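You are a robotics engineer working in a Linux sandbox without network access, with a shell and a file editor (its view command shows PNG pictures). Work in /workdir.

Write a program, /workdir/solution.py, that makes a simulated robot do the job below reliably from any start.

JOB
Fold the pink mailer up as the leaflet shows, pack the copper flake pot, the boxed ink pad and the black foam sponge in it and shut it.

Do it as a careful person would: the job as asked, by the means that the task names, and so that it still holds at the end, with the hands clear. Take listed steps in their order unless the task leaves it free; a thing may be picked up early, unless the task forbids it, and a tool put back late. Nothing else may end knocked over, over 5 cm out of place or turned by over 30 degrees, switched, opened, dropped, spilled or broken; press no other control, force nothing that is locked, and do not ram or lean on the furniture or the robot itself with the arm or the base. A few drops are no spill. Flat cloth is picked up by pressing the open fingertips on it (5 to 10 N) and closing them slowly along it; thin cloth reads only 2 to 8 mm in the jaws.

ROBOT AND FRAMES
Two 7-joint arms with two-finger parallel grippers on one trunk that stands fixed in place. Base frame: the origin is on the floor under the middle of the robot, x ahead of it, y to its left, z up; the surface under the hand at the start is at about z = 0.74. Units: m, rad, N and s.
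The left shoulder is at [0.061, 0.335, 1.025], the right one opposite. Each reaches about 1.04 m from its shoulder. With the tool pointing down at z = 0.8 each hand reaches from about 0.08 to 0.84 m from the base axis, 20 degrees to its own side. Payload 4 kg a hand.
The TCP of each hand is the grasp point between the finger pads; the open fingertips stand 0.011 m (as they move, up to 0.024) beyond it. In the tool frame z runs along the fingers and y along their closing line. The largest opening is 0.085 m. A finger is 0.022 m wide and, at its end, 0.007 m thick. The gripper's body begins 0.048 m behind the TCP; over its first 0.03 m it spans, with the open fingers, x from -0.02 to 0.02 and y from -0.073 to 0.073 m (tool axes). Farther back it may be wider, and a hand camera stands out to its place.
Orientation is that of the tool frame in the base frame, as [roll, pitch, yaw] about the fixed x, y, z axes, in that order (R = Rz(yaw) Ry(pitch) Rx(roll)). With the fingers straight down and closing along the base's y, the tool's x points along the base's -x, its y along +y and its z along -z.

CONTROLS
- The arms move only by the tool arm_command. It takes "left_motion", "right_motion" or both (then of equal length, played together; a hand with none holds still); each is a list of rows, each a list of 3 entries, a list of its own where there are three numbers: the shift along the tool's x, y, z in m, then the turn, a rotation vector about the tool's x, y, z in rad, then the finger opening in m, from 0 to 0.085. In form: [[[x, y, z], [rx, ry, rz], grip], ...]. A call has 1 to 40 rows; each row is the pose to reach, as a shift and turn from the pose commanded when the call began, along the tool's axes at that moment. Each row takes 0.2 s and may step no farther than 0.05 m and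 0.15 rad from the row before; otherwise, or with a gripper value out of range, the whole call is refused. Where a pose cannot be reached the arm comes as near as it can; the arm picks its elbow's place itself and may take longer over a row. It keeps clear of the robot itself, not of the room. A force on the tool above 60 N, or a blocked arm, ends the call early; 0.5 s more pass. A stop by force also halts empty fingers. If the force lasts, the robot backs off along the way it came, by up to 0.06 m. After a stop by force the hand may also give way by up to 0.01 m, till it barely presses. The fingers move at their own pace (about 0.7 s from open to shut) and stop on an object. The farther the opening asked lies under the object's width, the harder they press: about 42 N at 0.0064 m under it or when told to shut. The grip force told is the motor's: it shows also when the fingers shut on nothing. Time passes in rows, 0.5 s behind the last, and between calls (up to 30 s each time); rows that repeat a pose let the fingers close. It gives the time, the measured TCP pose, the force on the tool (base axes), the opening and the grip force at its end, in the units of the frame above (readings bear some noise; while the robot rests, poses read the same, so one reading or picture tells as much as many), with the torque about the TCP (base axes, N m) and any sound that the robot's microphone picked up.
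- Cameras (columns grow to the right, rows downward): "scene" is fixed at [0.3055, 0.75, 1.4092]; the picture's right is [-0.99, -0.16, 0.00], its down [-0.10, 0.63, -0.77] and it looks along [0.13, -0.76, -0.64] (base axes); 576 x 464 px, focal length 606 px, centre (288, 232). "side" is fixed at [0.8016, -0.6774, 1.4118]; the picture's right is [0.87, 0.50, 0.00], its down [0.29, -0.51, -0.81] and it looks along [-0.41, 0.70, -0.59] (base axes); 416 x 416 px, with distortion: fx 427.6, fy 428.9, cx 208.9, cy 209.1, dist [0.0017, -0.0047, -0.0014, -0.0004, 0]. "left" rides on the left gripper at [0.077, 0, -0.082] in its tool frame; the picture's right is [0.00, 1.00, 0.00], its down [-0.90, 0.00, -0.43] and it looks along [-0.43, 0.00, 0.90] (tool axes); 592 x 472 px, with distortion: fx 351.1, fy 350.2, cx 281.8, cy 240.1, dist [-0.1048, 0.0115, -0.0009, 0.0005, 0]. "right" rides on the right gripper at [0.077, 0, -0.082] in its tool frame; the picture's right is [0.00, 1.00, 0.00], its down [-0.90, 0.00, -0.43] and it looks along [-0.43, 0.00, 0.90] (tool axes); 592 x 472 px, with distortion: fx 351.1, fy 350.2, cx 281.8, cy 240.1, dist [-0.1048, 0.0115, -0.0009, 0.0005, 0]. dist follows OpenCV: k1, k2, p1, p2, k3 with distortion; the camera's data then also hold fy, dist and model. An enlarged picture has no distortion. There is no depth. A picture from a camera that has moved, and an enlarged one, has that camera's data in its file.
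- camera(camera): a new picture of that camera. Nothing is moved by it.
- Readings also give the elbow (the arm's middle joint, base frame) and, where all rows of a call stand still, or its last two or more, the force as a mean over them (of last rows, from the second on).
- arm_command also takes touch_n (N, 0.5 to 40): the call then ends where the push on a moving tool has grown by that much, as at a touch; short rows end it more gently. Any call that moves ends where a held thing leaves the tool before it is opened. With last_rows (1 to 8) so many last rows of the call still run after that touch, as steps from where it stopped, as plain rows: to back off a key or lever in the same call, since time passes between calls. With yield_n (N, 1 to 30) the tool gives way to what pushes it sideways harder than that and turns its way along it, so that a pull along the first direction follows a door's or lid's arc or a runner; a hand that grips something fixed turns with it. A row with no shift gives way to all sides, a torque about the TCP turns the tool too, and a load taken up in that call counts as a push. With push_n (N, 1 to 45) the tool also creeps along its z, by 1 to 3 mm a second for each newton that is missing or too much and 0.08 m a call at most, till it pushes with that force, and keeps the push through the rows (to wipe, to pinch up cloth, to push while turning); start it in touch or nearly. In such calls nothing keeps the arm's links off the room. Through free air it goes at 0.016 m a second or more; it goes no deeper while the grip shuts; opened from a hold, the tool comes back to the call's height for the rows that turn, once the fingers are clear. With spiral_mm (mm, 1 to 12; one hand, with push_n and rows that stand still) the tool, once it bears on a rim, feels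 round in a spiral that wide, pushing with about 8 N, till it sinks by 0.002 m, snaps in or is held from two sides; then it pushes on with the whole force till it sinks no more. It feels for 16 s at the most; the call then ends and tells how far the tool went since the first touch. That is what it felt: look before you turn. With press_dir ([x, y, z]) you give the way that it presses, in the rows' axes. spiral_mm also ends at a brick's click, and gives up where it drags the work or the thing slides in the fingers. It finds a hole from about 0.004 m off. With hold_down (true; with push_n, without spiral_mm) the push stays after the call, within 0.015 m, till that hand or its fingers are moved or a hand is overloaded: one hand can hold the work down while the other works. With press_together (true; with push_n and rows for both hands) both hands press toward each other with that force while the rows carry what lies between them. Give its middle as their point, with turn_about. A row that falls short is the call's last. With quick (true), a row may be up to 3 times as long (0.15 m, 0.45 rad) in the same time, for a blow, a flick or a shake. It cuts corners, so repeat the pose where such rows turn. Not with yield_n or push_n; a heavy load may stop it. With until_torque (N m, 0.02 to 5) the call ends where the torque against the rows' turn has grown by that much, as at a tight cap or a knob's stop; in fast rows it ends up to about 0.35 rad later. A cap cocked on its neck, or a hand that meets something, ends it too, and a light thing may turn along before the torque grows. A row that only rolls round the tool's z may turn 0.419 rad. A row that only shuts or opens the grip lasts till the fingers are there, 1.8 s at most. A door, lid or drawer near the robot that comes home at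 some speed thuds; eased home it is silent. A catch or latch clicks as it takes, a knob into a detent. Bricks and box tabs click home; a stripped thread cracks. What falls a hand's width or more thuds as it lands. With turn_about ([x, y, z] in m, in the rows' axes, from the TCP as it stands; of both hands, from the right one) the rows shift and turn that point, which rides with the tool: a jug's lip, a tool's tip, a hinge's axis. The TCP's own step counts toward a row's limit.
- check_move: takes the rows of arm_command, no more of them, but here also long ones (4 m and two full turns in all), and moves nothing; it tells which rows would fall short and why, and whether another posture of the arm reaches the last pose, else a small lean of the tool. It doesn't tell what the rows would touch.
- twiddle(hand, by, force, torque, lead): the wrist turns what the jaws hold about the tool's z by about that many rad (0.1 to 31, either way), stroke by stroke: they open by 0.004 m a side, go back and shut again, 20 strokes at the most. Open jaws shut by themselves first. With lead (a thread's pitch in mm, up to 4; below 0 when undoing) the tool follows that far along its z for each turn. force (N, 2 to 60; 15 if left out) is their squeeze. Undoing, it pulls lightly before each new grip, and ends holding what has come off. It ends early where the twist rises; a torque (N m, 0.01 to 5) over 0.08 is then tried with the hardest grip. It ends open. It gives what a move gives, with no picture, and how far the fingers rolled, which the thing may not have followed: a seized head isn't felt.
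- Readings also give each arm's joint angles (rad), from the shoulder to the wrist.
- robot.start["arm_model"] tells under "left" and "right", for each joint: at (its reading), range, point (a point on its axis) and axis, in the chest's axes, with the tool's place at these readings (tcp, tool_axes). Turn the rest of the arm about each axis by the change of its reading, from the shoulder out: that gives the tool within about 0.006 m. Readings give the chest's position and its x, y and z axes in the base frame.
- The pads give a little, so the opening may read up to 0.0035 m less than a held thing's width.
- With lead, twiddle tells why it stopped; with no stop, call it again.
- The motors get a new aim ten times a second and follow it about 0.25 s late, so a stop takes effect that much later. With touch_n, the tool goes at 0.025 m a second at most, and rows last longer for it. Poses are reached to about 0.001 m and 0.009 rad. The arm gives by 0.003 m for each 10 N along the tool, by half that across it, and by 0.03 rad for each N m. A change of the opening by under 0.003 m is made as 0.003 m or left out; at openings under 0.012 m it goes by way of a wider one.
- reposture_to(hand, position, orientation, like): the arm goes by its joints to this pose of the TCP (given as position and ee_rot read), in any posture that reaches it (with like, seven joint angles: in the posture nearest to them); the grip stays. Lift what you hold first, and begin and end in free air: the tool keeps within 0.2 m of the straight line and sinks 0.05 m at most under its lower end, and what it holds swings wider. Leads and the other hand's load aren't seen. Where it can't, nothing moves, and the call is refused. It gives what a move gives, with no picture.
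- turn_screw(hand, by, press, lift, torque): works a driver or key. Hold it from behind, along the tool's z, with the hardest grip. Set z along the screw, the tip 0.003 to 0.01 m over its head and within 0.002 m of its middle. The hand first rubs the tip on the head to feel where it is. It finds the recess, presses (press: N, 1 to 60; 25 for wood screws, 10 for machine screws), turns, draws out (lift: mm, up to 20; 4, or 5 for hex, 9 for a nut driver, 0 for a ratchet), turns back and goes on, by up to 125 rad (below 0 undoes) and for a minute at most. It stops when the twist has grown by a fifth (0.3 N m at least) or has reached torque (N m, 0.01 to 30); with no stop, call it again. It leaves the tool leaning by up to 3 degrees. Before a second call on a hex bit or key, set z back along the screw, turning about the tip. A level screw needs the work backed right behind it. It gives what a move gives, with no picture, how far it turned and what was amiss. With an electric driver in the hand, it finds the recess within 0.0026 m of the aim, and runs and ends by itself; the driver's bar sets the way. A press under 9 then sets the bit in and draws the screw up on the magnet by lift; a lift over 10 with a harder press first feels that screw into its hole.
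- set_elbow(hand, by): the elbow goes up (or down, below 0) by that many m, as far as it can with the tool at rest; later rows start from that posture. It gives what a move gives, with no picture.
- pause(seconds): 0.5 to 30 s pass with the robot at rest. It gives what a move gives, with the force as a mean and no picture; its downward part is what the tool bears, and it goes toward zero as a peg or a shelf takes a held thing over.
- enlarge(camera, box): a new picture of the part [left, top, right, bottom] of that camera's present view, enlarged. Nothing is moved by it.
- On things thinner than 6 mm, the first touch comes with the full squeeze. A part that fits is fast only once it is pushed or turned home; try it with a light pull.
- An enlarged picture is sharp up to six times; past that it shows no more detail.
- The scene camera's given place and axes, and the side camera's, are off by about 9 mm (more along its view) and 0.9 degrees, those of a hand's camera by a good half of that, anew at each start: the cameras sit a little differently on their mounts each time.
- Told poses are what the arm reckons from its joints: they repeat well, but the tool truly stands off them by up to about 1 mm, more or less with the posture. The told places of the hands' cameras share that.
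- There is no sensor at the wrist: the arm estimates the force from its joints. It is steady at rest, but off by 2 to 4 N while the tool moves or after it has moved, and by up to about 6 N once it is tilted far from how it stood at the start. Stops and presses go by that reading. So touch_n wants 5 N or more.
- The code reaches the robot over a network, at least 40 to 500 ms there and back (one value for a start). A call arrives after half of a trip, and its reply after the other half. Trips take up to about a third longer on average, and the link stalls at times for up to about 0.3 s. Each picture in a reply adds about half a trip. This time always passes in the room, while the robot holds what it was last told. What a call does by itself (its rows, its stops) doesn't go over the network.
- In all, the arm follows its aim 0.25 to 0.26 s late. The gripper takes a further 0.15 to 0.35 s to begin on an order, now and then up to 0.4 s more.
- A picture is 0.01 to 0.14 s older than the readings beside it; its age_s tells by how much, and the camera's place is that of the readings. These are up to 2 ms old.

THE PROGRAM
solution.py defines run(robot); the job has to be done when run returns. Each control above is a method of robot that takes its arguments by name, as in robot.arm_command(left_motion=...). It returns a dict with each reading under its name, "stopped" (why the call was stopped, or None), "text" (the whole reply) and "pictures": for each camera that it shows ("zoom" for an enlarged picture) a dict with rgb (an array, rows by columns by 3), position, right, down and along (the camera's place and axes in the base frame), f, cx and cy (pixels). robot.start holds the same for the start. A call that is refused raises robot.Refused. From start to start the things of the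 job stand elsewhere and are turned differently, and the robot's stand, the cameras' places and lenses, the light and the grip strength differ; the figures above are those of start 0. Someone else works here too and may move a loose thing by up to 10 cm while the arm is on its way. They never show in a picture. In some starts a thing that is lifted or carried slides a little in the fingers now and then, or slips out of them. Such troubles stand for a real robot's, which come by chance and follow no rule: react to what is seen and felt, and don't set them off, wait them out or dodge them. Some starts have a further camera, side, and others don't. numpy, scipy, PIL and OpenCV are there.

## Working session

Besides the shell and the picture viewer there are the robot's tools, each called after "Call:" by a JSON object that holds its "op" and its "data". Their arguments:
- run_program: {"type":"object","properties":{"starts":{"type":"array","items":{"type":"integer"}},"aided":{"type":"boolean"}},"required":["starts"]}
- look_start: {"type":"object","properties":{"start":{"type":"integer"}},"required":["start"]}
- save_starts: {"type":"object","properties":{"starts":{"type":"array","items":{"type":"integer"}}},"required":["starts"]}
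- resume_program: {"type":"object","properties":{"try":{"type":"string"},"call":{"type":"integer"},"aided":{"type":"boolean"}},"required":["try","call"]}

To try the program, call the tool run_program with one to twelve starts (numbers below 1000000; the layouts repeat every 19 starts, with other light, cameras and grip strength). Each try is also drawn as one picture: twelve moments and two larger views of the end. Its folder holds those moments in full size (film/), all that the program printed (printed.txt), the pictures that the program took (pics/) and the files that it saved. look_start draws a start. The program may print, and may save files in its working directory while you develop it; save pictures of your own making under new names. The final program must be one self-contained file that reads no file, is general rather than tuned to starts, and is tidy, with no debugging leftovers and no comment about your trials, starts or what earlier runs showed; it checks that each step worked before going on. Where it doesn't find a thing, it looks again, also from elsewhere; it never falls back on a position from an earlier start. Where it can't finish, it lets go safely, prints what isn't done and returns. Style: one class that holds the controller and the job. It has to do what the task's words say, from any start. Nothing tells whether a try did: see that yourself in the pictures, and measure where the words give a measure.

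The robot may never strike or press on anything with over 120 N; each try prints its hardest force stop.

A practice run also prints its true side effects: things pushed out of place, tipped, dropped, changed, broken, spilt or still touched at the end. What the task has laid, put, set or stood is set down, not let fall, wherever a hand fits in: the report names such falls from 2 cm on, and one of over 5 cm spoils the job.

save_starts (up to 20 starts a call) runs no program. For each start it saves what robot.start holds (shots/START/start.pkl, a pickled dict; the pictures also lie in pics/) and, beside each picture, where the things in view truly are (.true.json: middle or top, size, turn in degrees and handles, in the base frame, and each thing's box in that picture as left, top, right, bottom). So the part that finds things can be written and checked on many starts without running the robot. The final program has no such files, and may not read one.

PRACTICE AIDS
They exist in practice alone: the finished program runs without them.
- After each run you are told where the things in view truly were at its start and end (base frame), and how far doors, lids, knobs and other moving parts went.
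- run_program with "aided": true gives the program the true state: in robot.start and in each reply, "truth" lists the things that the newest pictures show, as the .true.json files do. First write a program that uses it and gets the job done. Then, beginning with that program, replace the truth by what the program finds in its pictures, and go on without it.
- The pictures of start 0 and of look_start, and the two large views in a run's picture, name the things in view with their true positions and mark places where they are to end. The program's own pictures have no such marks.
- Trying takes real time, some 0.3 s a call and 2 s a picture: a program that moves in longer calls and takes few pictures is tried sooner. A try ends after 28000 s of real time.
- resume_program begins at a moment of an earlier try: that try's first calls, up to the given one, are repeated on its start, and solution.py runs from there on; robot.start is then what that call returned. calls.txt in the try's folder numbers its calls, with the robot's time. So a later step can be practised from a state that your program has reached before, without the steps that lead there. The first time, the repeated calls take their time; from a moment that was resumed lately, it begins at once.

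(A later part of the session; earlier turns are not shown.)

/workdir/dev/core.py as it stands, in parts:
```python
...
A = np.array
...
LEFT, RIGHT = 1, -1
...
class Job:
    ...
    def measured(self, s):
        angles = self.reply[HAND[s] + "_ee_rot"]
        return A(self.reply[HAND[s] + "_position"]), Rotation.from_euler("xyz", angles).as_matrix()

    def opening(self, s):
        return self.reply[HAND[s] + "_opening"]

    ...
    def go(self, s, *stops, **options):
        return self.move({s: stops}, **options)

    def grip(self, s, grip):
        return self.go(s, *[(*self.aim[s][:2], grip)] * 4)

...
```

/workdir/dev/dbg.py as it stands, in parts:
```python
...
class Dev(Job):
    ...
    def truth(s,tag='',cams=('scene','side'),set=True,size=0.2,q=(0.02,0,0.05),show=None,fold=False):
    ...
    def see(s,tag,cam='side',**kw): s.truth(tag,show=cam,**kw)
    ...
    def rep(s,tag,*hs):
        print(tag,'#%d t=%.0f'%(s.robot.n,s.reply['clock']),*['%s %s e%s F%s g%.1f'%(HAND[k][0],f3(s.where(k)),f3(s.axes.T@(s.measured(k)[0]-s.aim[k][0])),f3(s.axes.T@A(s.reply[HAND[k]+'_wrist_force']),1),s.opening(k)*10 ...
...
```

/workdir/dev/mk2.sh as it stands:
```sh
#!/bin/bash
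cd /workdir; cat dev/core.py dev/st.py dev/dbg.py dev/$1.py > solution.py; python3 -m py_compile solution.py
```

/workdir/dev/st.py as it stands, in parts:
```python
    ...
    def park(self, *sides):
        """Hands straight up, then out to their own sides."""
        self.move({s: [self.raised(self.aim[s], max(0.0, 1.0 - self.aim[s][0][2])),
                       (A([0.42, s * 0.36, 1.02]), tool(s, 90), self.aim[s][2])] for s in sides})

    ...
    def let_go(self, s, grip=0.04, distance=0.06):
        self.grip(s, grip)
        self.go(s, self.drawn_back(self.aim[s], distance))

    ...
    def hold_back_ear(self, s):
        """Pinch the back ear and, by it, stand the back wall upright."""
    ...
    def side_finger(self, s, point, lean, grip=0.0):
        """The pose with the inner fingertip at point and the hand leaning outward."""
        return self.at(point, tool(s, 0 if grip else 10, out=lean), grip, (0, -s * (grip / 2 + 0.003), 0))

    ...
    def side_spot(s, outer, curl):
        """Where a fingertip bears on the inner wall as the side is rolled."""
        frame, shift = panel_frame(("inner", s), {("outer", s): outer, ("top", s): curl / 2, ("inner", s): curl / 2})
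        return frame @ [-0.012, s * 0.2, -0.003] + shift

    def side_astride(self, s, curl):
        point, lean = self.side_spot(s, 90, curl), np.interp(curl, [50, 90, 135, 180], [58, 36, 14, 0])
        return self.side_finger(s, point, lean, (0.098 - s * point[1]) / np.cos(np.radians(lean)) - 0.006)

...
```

View /workdir/runs/036_start8/sheet0.jpg

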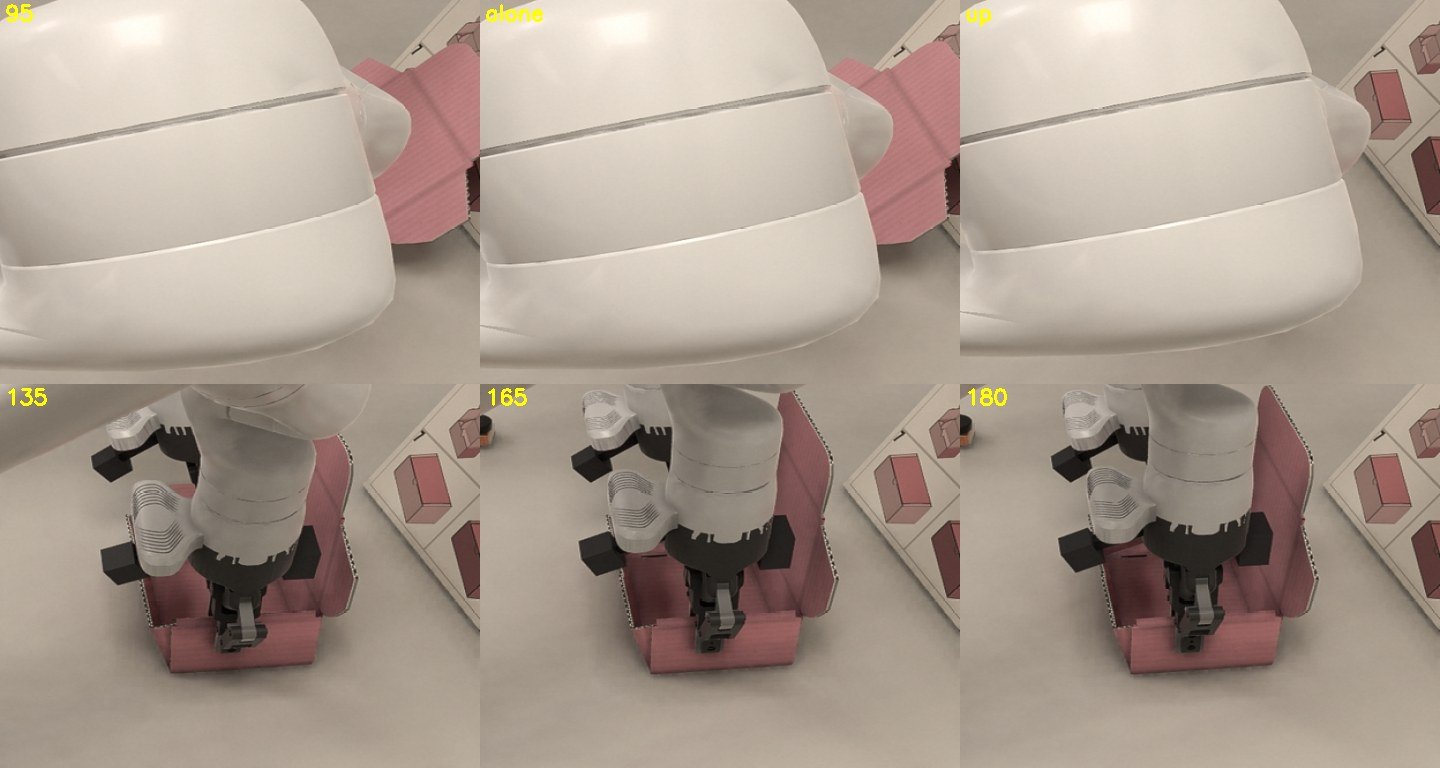

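```bash
cd /workdir && cat dev/core.py && cat dev/x1.py
```

```text
import cv2
import numpy as np
from scipy.spatial.transform import Rotation

A = np.array
DOWN = np.diag([-1.0, 1.0, -1.0])
LEFT, RIGHT = 1, -1
HAND = {LEFT: "left", RIGHT: "right"}
OPEN = 0.085
CARD = 0.003


def rot(axis, degrees):
    return Rotation.from_euler(axis, degrees, degrees=True).as_matrix()


def blank_panels():
    """The mailer's panels: name -> (parent, hinge point, hinge axis, outline).

    Coordinates are those of the flat blank: u runs from the middle of the base
    toward the lid, v to the left. A positive turn about the axis folds inward.
    """
    def oblong(u0, u1, v0, v1):
        return [(u0, v0), (u1, v0), (u1, v1), (u0, v1)]

    tuck = [(229.5, 77.5), (270, 77.5), (282, 71), (286.5, 59)]
    panels = {
        "base": (None, (0, 0), (0, 1), oblong(-56.5, 56.5, -93.5, 93.5)),
        "front": ("base", (-56.5, 0), (0, 1), oblong(-120, -56.5, -90, 90)),
        "back": ("base", (56.5, 0), (0, -1), oblong(56.5, 120, -90, 90)),
        "lid": ("back", (120, 0), (0, -1), oblong(120, 229.5, -82, 82)),
        "tuck": ("lid", (229.5, 0), (0, -1), tuck + [(u, -v) for u, v in tuck[::-1]]),
    }
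    ear = [(117.5, 90), (115.5, 119), (102, 142.5), (63, 142.5), (60, 139), (60, 90)]
    wing = [(123, 82), (126, 94), (132, 105), (141, 117), (152, 127), (168, 136.5),
            (204, 136.5), (223, 82)]
    for s in HAND:
        for name, parent, hinge, outline in (
                ("front ear", "front", 90, [(-u, v) for u, v in ear]),
                ("back ear", "back", 90, ear),
                ("outer", "base", 93.5, oblong(-58, 58, 93.5, 157)),
                ("top", ("outer", s), 157, oblong(-54, 54, 157, 163.3)),
                ("inner", ("top", s), 163.3, [(-54, 163.3), (54, 163.3), (51.5, 224), (-51.5, 224)]),
                ("wing", "lid", 82, wing)):
            panels[name, s] = (parent, (0, s * hinge), (s, 0), [(u, s * v) for u, v in outline])
    return {name: (parent, A([*point, 1.5]) / 1000, A([*axis, 0.0]), A(outline) / 1000)
            for name, (parent, point, axis, outline) in panels.items()}


PANELS = blank_panels()


def panel_frame(name, folds):
    """Turn and shift that carry a panel from the flat blank to its folded place."""
    parent, point, axis, _ = PANELS[name]
    if parent is None:
        return np.eye(3), np.zeros(3)
    turn, shift = panel_frame(parent, folds)
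    own = cv2.Rodrigues(axis * np.radians(folds.get(name, 0.0)))[0]
    return turn @ own, shift + turn @ (point - own @ point)


def tool(s, yaw, out=0.0, back=0.0):
    """Fingers down, spun by yaw, the hand leaning to side s and toward the lid."""
    return rot("x", -s * out) @ rot("y", back) @ rot("z", s * yaw) @ DOWN


def finger_length(grip):
    """How far the fingertips stand beyond the TCP."""
    return float(np.interp(grip, [0, 0.02, 0.04, 0.055, 0.07, 0.085],
                           [0.024, 0.024, 0.0224, 0.0199, 0.016, 0.0108]))


def finger_reach(turn, grip, way):
    """How far the fingertips' foremost corner stands out from their middle along way."""
    x, y, z = turn.T @ way
    return 0.011 * abs(x) + max((grip / 2 + 0.004) * abs(y), (grip / 2 + 0.0067) * abs(y) - 0.001 * z)


class Job:
    def __init__(self, robot):
        self.robot = robot
        self.reply = robot.start
        self.aim = {s: (*self.measured(s), float(np.clip(self.opening(s), 0, OPEN))) for s in HAND}
        self.origin = A([0.45, 0.0, 0.74])
        self.axes = np.eye(3)

    # ---- arms

    def measured(self, s):
        angles = self.reply[HAND[s] + "_ee_rot"]
        return A(self.reply[HAND[s] + "_position"]), Rotation.from_euler("xyz", angles).as_matrix()

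    def opening(self, s):
        return self.reply[HAND[s] + "_opening"]

    @staticmethod
    def swing_and_spin(s, turn):
        """Split an orientation into its lean and a spin within the wrist's range."""
        axis = np.cross([0, 0, -1.0], turn[:, 2])
        size = np.linalg.norm(axis)
        swing = axis * (np.arctan2(size, -turn[2, 2]) / size if size > 1e-9 else 0)
        flat = cv2.Rodrigues(swing)[0].T @ turn @ DOWN
        spin = np.degrees(np.arctan2(flat[1, 0], flat[0, 0]))
        return swing, s * ((s * spin + 45) % 360 - 45)

    def rows(self, s, stops, step, pace=0.12):
        """Poses from the present aim through the stops, at most step and pace apart."""
        poses, last = [], self.aim[s]
        for stop in stops:
            (swing0, spin0), (swing1, spin1) = (self.swing_and_spin(s, p[1]) for p in (last, stop))
            angle = np.linalg.norm(swing1 - swing0) + np.radians(abs(spin1 - spin0))
            count = int(max(np.linalg.norm(stop[0] - last[0]) / step, angle / pace)) + 1
            for k in np.arange(1, count + 1) / count:
                turn = cv2.Rodrigues(swing0 + k * (swing1 - swing0))[0] @ rot("z", spin0 + k * (spin1 - spin0)) @ DOWN
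                poses.append((last[0] + k * (stop[0] - last[0]), turn, stop[2]))
            last = stop
        return poses

    def move(self, stops, step=0.04, pace=0.12, **options):
        """Lead each hand through its stops. Tells whether the move ran to its end."""
        paths = {s: self.rows(s, own, step, pace) for s, own in stops.items()}
        length = max(map(len, paths.values()))
        for first in range(0, length, 40):
            motions = {}
            for s, path in paths.items():
                part = (path + path[-1:] * length)[first:min(length, first + 40)]
                place, turn, _ = self.aim[s]
                motions[HAND[s] + "_motion"] = [
                    [(turn.T @ (p - place)).tolist(), Rotation.from_matrix(turn.T @ r).as_rotvec().tolist(), float(g)]
                    for p, r, g in part]
                self.aim[s] = part[-1]
            self.reply = self.robot.arm_command(**motions, **options)
            if self.reply["stopped"] or "out of reach" in self.reply["text"]:
                for s in HAND if self.reply["stopped"] else paths:
                    self.aim[s] = (*self.measured(s), self.aim[s][2])
                return False
        return True

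    def go(self, s, *stops, **options):
        return self.move({s: stops}, **options)

    def grip(self, s, grip):
        return self.go(s, *[(*self.aim[s][:2], grip)] * 4)

    # ---- poses, given in the mailer's frame

    def at(self, tip, turn, grip, offset=(0, 0, 0)):
        """The pose that puts the middle of the fingertips (plus offset, in tool axes) at tip."""
        turn = self.axes @ turn
        return self.origin + self.axes @ A(tip, float) - turn @ (A(offset) + [0, 0, finger_length(grip)]), turn, grip

    def against(self, point, way, turn, grip):
        """The pose in which the fingertips, pushing along way, just reach point."""
        way = A(way, float)
        return self.at(A(point) - way * finger_reach(turn, grip, way), turn, grip)

    def behind(self, panel, uv, folds, turn, grip=0.0, gap=0.0):
        """The fingertips on the outer face of a panel, at its flat coordinates uv."""
        frame, shift = panel_frame(panel, folds)
        return self.against(frame @ [*uv, -gap] + shift, frame[:, 2], turn, grip)

    def astride(self, s, panel, uv, folds, slant, grip, gap=0.0, flip=1):
        """The fingertips either side of a wall at uv, come from its free edge and slant degrees from side s."""
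        _, _, axis, _ = PANELS[panel]
        frame, shift = panel_frame(panel, folds)
        outward = np.cross([0, 0, 1.0], axis)
        z = -np.cos(np.radians(slant)) * outward - np.sin(np.radians(slant)) * A([0, s, 0])
        y = A([0, 0, -flip * s * axis[1]])
        return self.at(frame @ (A([*uv, CARD / 2]) - gap * z) + shift, frame @ np.c_[np.cross(y, z), y, z], grip)

    @staticmethod
    def raised(pose, height):
        return pose[0] + [0, 0, height], pose[1], pose[2]

    @staticmethod
    def drawn_back(pose, distance):
        return pose[0] - distance * pose[1][:, 2], pose[1], pose[2]
def exp(b):
    b.folds={'front':78,'back':68}; b.truth('start'); s=RIGHT; b.settle_arms()
    b.hold_down(-s,(0.024,s*0.02),tool(-s,180,back=22),42); b.lift_front_edge(s); b.truth('lifted')
    arc=b.raise_front(s,143); b.truth('F',set=False); b.go(s,*arc[-2:3:-1],step=0.015); b.go(s,b.raised(b.aim[s],0.1)); b.ease_off(-s); b.park(LEFT,RIGHT); b.truth('Fup')
    b.pinch_front(-s,0.04,0,88); b.raise_back(s); b.park(s); b.settle_arms(); b.truth('walls',fold=True); b.folds['back']-=3
    b.hold_front(RIGHT); b.fold_ears(LEFT); b.park(LEFT); b.let_go(RIGHT); b.park(RIGHT); b.truth('L ears',fold=True)
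    b.hold_front(LEFT); b.fold_ears(RIGHT); b.truth('ears',set=False,fold=True)
    b.raise_side(RIGHT); b.let_go(LEFT); b.park(LEFT); b.see('alone',fold=True)
    b.hold_back_ear(LEFT); b.lock_side(RIGHT)
```

```bash
cd /workdir && cat dev/st.py && cat dev/dbg.py
```

```text
    # ---- folds

    def park(self, *sides):
        """Hands straight up, then out to their own sides."""
        self.move({s: [self.raised(self.aim[s], max(0.0, 1.0 - self.aim[s][0][2])),
                       (A([0.42, s * 0.36, 1.02]), tool(s, 90), self.aim[s][2])] for s in sides})

    def settle_arms(self):
        for s in HAND:
            self.go(s, (A([0.42, s * 0.36, 1.05]), *self.aim[s][1:]))
            turn = tool(s, 90)
            self.reply = self.robot.reposture_to(
                hand=HAND[s], position=[0.42, s * 0.36, 1.05], orientation=Rotation.from_matrix(turn).as_euler("xyz").tolist(),
                like=[0.0, 0.25, 0.0, 1.6, 0.0, 1.3, 1.5])
            self.aim[s] = (A([0.42, s * 0.36, 1.05]), turn, self.aim[s][2])

    def force(self, s):
        return A(self.reply[HAND[s] + "_wrist_force"])

    def bear_down(self, s, newtons):
        """Lower a hand that is in touch until it presses with about that force."""
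        for _ in range(4):
            missing = newtons - self.force(s)[2]
            if missing < 3:
                break
            self.go(s, self.raised(self.aim[s], -min(missing / 2800, 0.012)), step=0.006)

    def hold_down(self, s, uv, turn, newtons, grip=OPEN):
        pose = self.against([*uv, CARD], [0, 0, -1], turn, grip)
        self.go(s, self.raised(pose, 0.16), self.raised(pose, 0.005))
        self.go(s, self.raised(pose, -0.008), step=0.006)
        self.bear_down(s, newtons)

    def ease_off(self, s):
        """Take the load off a pressing hand, then lift it."""
        pose = (*self.measured(s), self.aim[s][2])
        self.go(s, self.raised(pose, 0.005), step=0.01)
        self.go(s, self.raised(pose, 0.02))

    def lift_front_edge(self, s):
        turn = tool(s, 90, back=3)
        def tip(angle, radius, height=-0.0015):
            a = np.radians(angle)
            return self.at([-0.0632 - radius * np.cos(a), s * 0.035, height + radius * np.sin(a)], turn, 0.0)
        self.go(s, tip(0, 0.07, 0.12), tip(0, 0.07, 0.006))
        self.go(s, tip(0, 0.07), tip(0, 0.048), step=0.004)
        self.go(s, *[tip(a, 0.048) for a in range(5, 56, 10)], step=0.004)
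        self.go(s, tip(55, 0.07), tip(40, 0.1), step=0.02)

    def raise_front(self, s, to):
        turn = tool(s, 90, back=-25)
        floor = [self.against([u, s * 0.035, z], [0, 0, -1], turn, 0.0) for u, z in ((-0.14, 0.04), (-0.135, 0.0005), (-0.112, 0.0005))]
        arc = [self.behind("front", (-0.107, s * 0.035), {"front": a}, turn) for a in np.linspace(20, to, 10)]
        self.go(s, *floor, *arc, step=0.015)
        return arc

    def pinch_front(self, s, v=0.06, slant=10.0, fold=85.0):
        """Take the front wall by its faces, as a handle; that stands it up and draws the base along."""
        def pose(grip=0.0, gap=0.0):
            return *self.astride(s, "front", (-0.085, s * v), {"front": fold}, slant, 0.0, gap)[:2], grip
        lean = np.cos(np.radians(self.folds["front"])) - np.cos(np.radians(fold))
        self.origin = self.origin - 0.045 * lean * self.axes[:, 0]
        self.go(s, self.raised(pose(0.05, 0.05), 0.06), pose(0.05, 0.05), pose(0.05))
        self.grip(s, 0.0)
        return pose

    def rolled(self, pose, s, degrees, edge=0.145):
        """A pose carried round the blank's edge on side s, which lifts the other side."""
        turn = self.axes @ rot("x", -s * degrees) @ self.axes.T
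        pivot = self.origin + self.axes @ [0, s * edge, 0]
        return pivot + turn @ (pose[0] - pivot), turn @ pose[1], pose[2]

    def let_go(self, s, grip=0.04, distance=0.06):
        self.grip(s, grip)
        self.go(s, self.drawn_back(self.aim[s], distance))

    def raise_back(self, s):
        """Side s folds the back wall up; the other hand holds the front wall at first."""
        def pose(fold, grip, gap=0.0, roll=0.0):
            return self.rolled((*self.astride(s, "back", (0.1, s * 0.082), {"back": fold}, 62, 0.0, gap)[:2], grip), -s, roll)
        level = self.aim[-s]
        ready = pose(0, 0.05, 0.08, 17)
        self.move({-s: [self.rolled(level, -s, 17)], s: [self.raised(ready, 0.1)]})
        self.go(s, ready, pose(0, 0.05, 0, 17))
        self.grip(s, 0.0)
        for fold, roll in ((15, 17), (30, 11), (45, 5), (60, 0)):
            self.move({s: [pose(fold, 0.0, 0, roll)], -s: [self.rolled(level, -s, roll)]}, pace=0.07)
        self.let_go(-s); self.park(-s)
        self.go(s, pose(75, 0.0), pose(90, 0.0))
        self.origin, self.axes = A([0.49, 0.0, 0.74]), np.eye(3)
        self.go(s, *[pose(a, 0.0) for a in np.linspace(90, 138, 6)], step=0.02)
        self.go(s, *[pose(a, 0.0) for a in np.linspace(130, 75, 6)])
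        self.let_go(s, distance=0.08)

    def hold_front(self, s):
        pose = self.pinch_front(s)
        self.origin, self.axes = A([0.49, 0.0, 0.74]), np.eye(3)
        self.go(s, pose(), step=0.02)

    def fold_ears(self, s):
        def front(fold):
            ear = ("front ear", s)
            return self.behind(ear, (-0.088, s * 0.125), {"front": 85, ear: fold}, tool(s, 20, out=48, back=15))

        def back(fold):
            ear, share = ("back ear", s), max(fold, 0) / 160
            turn = tool(s, 90 - 70 * share, out=60 - 5 * share, back=-10 * share)
            return self.behind(ear, (0.086, s * 0.126), {"back": self.folds["back"] - 7 * share, ear: fold}, turn)

        for pose, first, last in ((front, -35, 155), (back, -30, 155)):
            self.go(s, self.drawn_back(pose(first), 0.06), pose(first))
            self.go(s, *map(pose, np.linspace(first, last, 13)), step=0.02)
            self.go(s, pose(120), pose(90), self.drawn_back(pose(80), 0.07), step=0.02)

    def hold_back_ear(self, s):
        """Pinch the back ear and, by it, stand the back wall upright."""
        def pose(fold, grip=0.0, gap=0.0):
            frame, shift = panel_frame("back", {"back": fold})
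            turn = frame @ rot("y", 90) @ tool(s, 0, back=-15)
            return *self.at(frame @ [0.08, s * 0.09, 0.04] + shift - gap * turn[:, 2], turn, 0.0)[:2], grip
        start = self.folds["back"]
        self.go(s, self.raised(pose(start, 0.045, 0.08), 0.05), pose(start, 0.045, 0.08), pose(start, 0.045))
        self.grip(s, 0.0); self.rep('ear'); self.truth('ear',set=False)
        self.go(s, *[pose(a) for a in np.linspace(start, 87, 6)], step=0.01); self.rep('up'); self.joints(s); self.see('up',set=False)

    def side_finger(self, s, point, lean, grip=0.0):
        """The pose with the inner fingertip at point and the hand leaning outward."""
        return self.at(point, tool(s, 0 if grip else 10, out=lean), grip, (0, -s * (grip / 2 + 0.003), 0))

    @staticmethod
    def side_spot(s, outer, curl):
        """Where a fingertip bears on the inner wall as the side is rolled."""
        frame, shift = panel_frame(("inner", s), {("outer", s): outer, ("top", s): curl / 2, ("inner", s): curl / 2})
        return frame @ [-0.012, s * 0.2, -0.003] + shift

    def side_astride(self, s, curl):
        point, lean = self.side_spot(s, 90, curl), np.interp(curl, [50, 90, 135, 180], [58, 36, 14, 0])
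        return self.side_finger(s, point, lean, (0.098 - s * point[1]) / np.cos(np.radians(lean)) - 0.006)

    def raise_side(self, s):
        """Sweep side s up and over until the jaws are astride it; the other hand tips the blank to let a finger under."""
        level = self.aim[-s]
        ready, under = (self.side_finger(s, [-0.012, s * v, 0.012], 52) for v in (0.245, 0.2))
        arc = [self.side_finger(s, self.side_spot(s, a, a / 2), 52) for a in (22, 36, 50)]
        arc += [self.side_finger(s, self.side_spot(s, 50 + 38 * k, 25 + 25 * k), 52 + 6 * k, 0.012 + 0.045 * k) for k in np.linspace(0, 1, 10)]
        self.move({-s: [self.rolled(level, -s, 7)], s: [self.raised(ready, 0.08), ready]})
        self.go(s, under, step=0.02)
        self.move({-s: [level], s: arc[:1]}, step=0.015)
        self.go(s, *arc[1:], step=0.02); self.rep('88'); self.truth('88',set=False)
        self.go(s, *[self.side_astride(s, curl) for curl in range(55, 96, 5)]); self.rep('95'); self.see('95',set=False,fold=True)

    def lock_side(self, s):
        self.go(s, *[self.side_astride(s, curl) for curl in range(100, 136, 5)]); self.rep('135'); self.see('135',set=False)
        self.go(s, *[self.side_astride(s, curl) for curl in range(140, 166, 5)]); self.rep('165'); self.see('165',set=False)
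        self.go(s, *[self.side_astride(s, curl) for curl in range(170, 181, 5)]); self.grip(s, 0.0); self.rep('180'); self.see('180',set=False)

import pickle
from PIL import Image
SHORT={'front wall':'F','back wall':'B','lid':'lid','tuck flap':'tuck','left lid wing':'Lw','right lid wing':'Rw','left front ear':'Lfe','right front ear':'Rfe','left back ear':'Lbe','right back ear':'Rbe','left outer wall':'Lo','left wall top':'Lt','left inner wall':'Li','right outer wall':'Ro','right wall top':'Rt','right inner wall':'Ri'}
KEY={'F':'front','B':'back','lid':'lid','tuck':'tuck'}
for _S,_s in(('L',1),('R',-1)):
    for _a,_b in(('w','wing'),('fe','front ear'),('be','back ear'),('o','outer'),('t','top'),('i','inner')): KEY[_S+_a]=(_b,_s)
def f3(v,k=1000): return '['+' '.join('%.1f'%(x*k) for x in v)+']'
class _R:
    def __init__(s,r): s._r=r; s.start=r.start; s.Refused=r.Refused; s.n=0; s.T={}; s.fresh={}
    def __getattr__(s,k):
        f=getattr(s._r,k)
        def g(**kw):
            r=f(**kw); s.n+=1
            s.fresh={t['name']:t for t in r.get('truth') or []}; s.T.update(s.fresh)
            for l in r['text'].split('\n'):
                if any(w in l for w in('sound','heard','out of reach','short','keeps clear','stopped')): print('   >>',s.n,l[:200])
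            if 'out of reach' in r['text'] and k=='arm_command': print(np.degrees(r['left_joint angles']).round(),np.degrees(r['right_joint angles']).round()); raise SystemExit
            return r
        return g
class Dev(Job):
    def __init__(s,robot):
        r=_R(robot)
        if 'left_position' not in r.start: r.start=r.pause(seconds=0.5)
        Job.__init__(s,r); s.shots=[]; s.cams={}; s.folds={}
    def truth(s,tag='',cams=('scene','side'),set=True,size=0.2,q=(0.02,0,0.05),show=None,fold=False):
        T={}
        for cam in cams:
            if cam==show:
                if cam not in s.cams: s.cams[cam]=s.robot.camera(camera=cam)['pictures'][cam]; T.update(s.robot.fresh)
                if 'pink mailer' in T and set: s.origin=A([*T['pink mailer']['centre'][:2],0.74])
                c=s.cams[cam]; d=s.origin+s.axes@A(q)-c['position']; z=d@c['along']; x=c['cx']+c['f']*(d@c['right'])/z; y=c['cy']+c['f']*(d@c['down'])/z; w=c['f']*size/z
                H,Wd=c['rgb'].shape[:2]
                r=s.robot.enlarge(camera=cam,box=[int(max(0,x-w)),int(max(0,y-w*.8)),int(min(Wd,x+w)),int(min(H,y+w*.8))]); im=r['pictures']['zoom']['rgb']
                im=cv2.resize(np.ascontiguousarray(im),(480,384),interpolation=cv2.INTER_AREA); cv2.putText(im,tag,(5,20),0,0.7,(255,255,0),2); s.shots.append(im)
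            else: s.robot.camera(camera=cam)
            T.update(s.robot.fresh)
        an={SHORT[k[12:]]:t['now'] for k,t in T.items() if 'now' in t and k[12:] in SHORT}
        m=T.get('pink mailer')
        for w in('left','right'):
            t=T.get('pink mailer %s lid wing'%w)
            if t and m and 'B' not in an and abs(an.get('lid',0))<3 and abs(t['now'])<5:
                q=rot('z',-m['yaw']-90)@(A(t['centre'])-m['centre']); an['B~']=np.degrees(np.arctan2(q[2],q[0]-0.0565))
        if fold: s.folds.update({KEY[k.strip('~')]:v for k,v in an.items()})
        if m and set: s.origin=A([*m['centre'][:2],0.74]); s.axes=rot('z',m['yaw']+90)
        print('  #%d'%s.robot.n,tag,' '.join('%s=%.0f'%kv for kv in sorted(an.items()) if abs(kv[1])>0.7),(m['centre'],m['yaw']+90,m['tilt']) if m else '')
    def see(s,tag,cam='side',**kw): s.truth(tag,show=cam,**kw)
    def where(s,h):
        p,R=s.measured(h); return s.axes.T@(p+R@A([0,0,finger_length(s.aim[h][2])])-s.origin)
    def rep(s,tag,*hs):
        print(tag,'#%d t=%.0f'%(s.robot.n,s.reply['clock']),*['%s %s e%s F%s g%.1f'%(HAND[k][0],f3(s.where(k)),f3(s.axes.T@(s.measured(k)[0]-s.aim[k][0])),f3(s.axes.T@A(s.reply[HAND[k]+'_wrist_force']),1),s.opening(k)*1000) for k in hs or HAND])
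    def joints(s,h): print(HAND[h],np.degrees(s.reply[HAND[h]+'_joint angles']).round())
    def sheet(s):
        for k in range(0,len(s.shots),12):
            S=s.shots[k:k+12]; c=min(len(S),4 if len(S)>6 else 3); Wd=np.zeros((384*((len(S)+c-1)//c),480*c,3),np.uint8)
            for j,im in enumerate(S): Wd[j//c*384:j//c*384+384,j%c*480:j%c*480+480]=im
            Image.fromarray(Wd).save('sheet%d.jpg'%(k//12),quality=88)
def run(robot):
    b=Dev(robot)
    try: exp(b)
    except SystemExit: print('ABORT')
    finally: b.sheet()
```

```bash
cd /workdir; ls runs | tail -5; ls runs/036_start8; tail -35 runs/036_start8/calls.txt | cut -c1-150; grep -v '^$' runs/036_start8/printed.txt | tail -22 | cut -c1-260
```

```text
032_start8
033_start8
034_start8
035_start8
036_start8
calls.txt
film
film.png
pics
printed.txt
sheet0.jpg
solution.py
74 190.1 s arm_command
75 190.5 s camera
76 191.2 s camera
77 194.4 s arm_command
78 195.9 s arm_command
79 197.4 s arm_command
80 201.3 s arm_command
81 201.7 s camera
82 202.3 s camera
83 205.1 s arm_command
84 205.6 s camera
85 206.2 s camera
86 206.7 s enlarge
87 209.6 s arm_command
88 210.9 s arm_command
89 214.2 s arm_command
90 214.7 s camera
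91 215.2 s enlarge
92 220.8 s arm_command
93 223.3 s arm_command
94 223.7 s camera
95 224.3 s camera
96 227.6 s arm_command
97 228.0 s camera
98 228.7 s enlarge
99 231.4 s arm_command
100 231.7 s camera
101 232.3 s enlarge
102 234.6 s arm_command
103 234.9 s camera
104 235.5 s enlarge
105 237.2 s arm_command
106 238.8 s arm_command
107 239.3 s camera
108 239.9 s enlarge
  #19 F F=138 Lfe=-6 Rfe=-6 ([0.389, 0.013, 0.741], 2.0, 0)
   >> 22 stopped in row 3 (left hand): the held thing left the tool; the commanded pose is now the measured one
  #26 Fup Lfe=-1 Rfe=-1 ([0.388, 0.013, 0.741], 2.0, 0)
  #50 walls B~=65 Lfe=-1 Li=1 Lt=1 Lw=1 Rfe=-1 ([0.49, 0.002, 0.741], -1.0, 0)
  #65 L ears B~=51 Lbe=74 Lfe=77 Li=1 Lt=1 Lw=1 Rfe=-1 ([0.49, -0.001, 0.741], 0.0, 0)
  #76 ears B~=46 F=85 Lbe=74 Lfe=77 Lt=1 Rbe=77 Rfe=78 ([0.491, 0.001, 0.742], 0.0, 0)
88 #80 t=201 l [-58.9 61.1 30.2] e[0.0 1.0 0.4] F[-0.3 0.6 1.6] g2.9 r [-11.6 -85.9 72.6] e[0.4 -0.2 0.6] F[1.4 -0.2 2.9] g57.6
  #82 88 B=47 F=85 Lbe=74 Lfe=77 Lo=1 Lt=1 Rbe=93 Rfe=90 Ri=13 Ro=90 Rt=22 ([0.491, 0.002, 0.741], 0.0, 0)
95 #83 t=205 l [-59.0 61.7 30.2] e[-0.1 1.5 0.4] F[-0.8 2.2 1.4] g2.9 r [-12.4 -75.6 60.5] e[-0.4 -0.9 5.1] F[-4.1 -3.0 11.2] g50.4
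  #86 95 B=48 F=85 Lbe=74 Lfe=77 Lo=1 Lt=1 Rbe=91 Rfe=90 Ri=80 Ro=90 Rt=6 ([0.491, 0.003, 0.741], 0.0, 0)
  #91 alone B=49 F=84 Lbe=74 Lfe=77 Rbe=92 Rfe=90 Ri=79 Ro=90 Rt=11 ([0.491, 0.005, 0.741], 0.0, 0)
ear #93 t=223 l [42.1 90.3 44.1] e[-0.7 0.3 -0.4] F[-0.6 -1.4 -1.1] g2.9 r [-12.9 -79.9 57.1] e[0.1 -0.1 1.8] F[-1.9 0.0 4.1] g49.7
  #95 ear B=50 Lbe=90 Lfe=77 Lt=1 Lw=1 Rbe=92 Rfe=90 Ri=78 Ro=90 Rt=14 ([0.491, 0.005, 0.741], 0.0, 0)
up #96 t=228 l [19.5 90.5 27.1] e[0.2 0.4 0.1] F[2.3 0.2 -0.7] g2.9 r [-12.8 -79.9 55.3] e[0.2 0.1 0.1] F[-3.2 1.4 1.5] g49.2
left [  5.  48. -42. 104.  61.  43.  97.]
  #98 up B~=87 Lbe=90 Lfe=77 Lt=1 Lw=1 Rbe=89 Rfe=89 Ri=76 Ro=88 Rt=21 ([0.492, 0.005, 0.741], 1.0, 0)
135 #99 t=231 l [19.5 90.0 27.1] e[0.2 -0.1 0.1] F[1.9 0.6 -1.1] g2.9 r [-11.8 -78.7 40.3] e[0.2 -0.5 0.5] F[-1.3 -0.8 2.6] g34.1
  #101 135 B~=87 Lbe=90 Lfe=77 Lt=1 Lw=1 Rbe=90 Rfe=89 Ri=110 Ro=90 Rt=24 ([0.492, 0.005, 0.741], 1.0, 0)
165 #102 t=235 l [19.4 89.5 27.1] e[0.1 -0.6 0.1] F[2.1 -1.3 -0.4] g2.9 r [-11.8 -82.9 34.2] e[0.2 2.9 3.6] F[-1.0 3.1 8.6] g25.7
  #104 165 B~=87 Lbe=89 Lfe=77 Lt=1 Lw=1 Rbe=90 Rfe=89 Ri=118 Ro=90 Rt=34 ([0.492, 0.004, 0.742], 1.0, 0)
180 #106 t=239 l [19.2 89.5 27.1] e[-0.1 -0.6 0.1] F[2.0 -2.5 -0.4] g2.9 r [-11.8 -86.4 33.6] e[0.2 3.8 5.3] F[-1.6 3.8 8.4] g19.2
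  #108 180 B~=87 Lbe=89 Lfe=77 Lt=1 Lw=1 Rbe=90 Rfe=90 Ri=118 Ro=90 Rt=45 ([0.492, 0.004, 0.741], 1.0, 0)
```

View /workdir/runs/036_start8/sheet0.jpg

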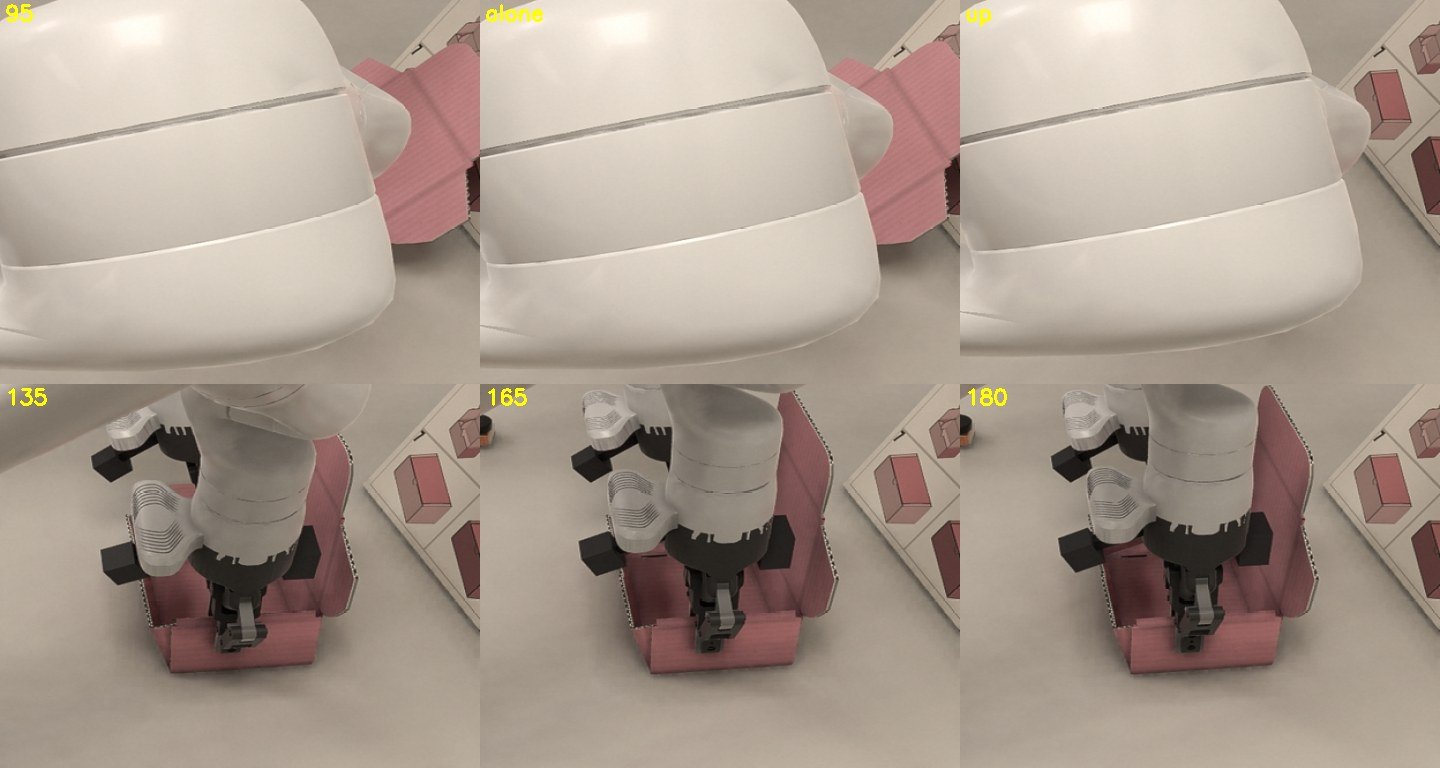

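```bash
cd /workdir && cat > dev/x1.py <<'EOF'
def exp(b):
    b.folds={'front':78,'back':47}; b.origin=A([0.49,0,0.74]); s=RIGHT
    b.aim[LEFT]=(*b.aim[LEFT][:2],0.0); b.aim[RIGHT]=b.side_finger(s, b.side_spot(s, 88, 50), 58, 0.057)
    b.aim[RIGHT]=(*b.measured(RIGHT),0.057)
    b.let_go(LEFT); b.park(LEFT); b.truth('alone',set=False,fold=True)
    b.hold_back_ear(LEFT)
    for a,c in ((55,75),(80,100),(105,125),(130,150),(155,180)):
        b.go(s,*[b.side_astride(s,k) for k in range(a,c+1,5)]); b.rep(str(c),s); b.see(str(c),cam='scene',set=False,size=0.13)
    b.grip(s,0.0); b.rep('shut',s); b.see('shut',set=False,size=0.13)
    for k in range(3):
        b.grip(s,b.opening(s)+0.006); b.grip(s,0.0); b.rep('again',s); b.truth('again',set=False)
    b.see('end',set=False,size=0.13)
EOF
dev/mk2.sh x1
```

```text
(no output)
```

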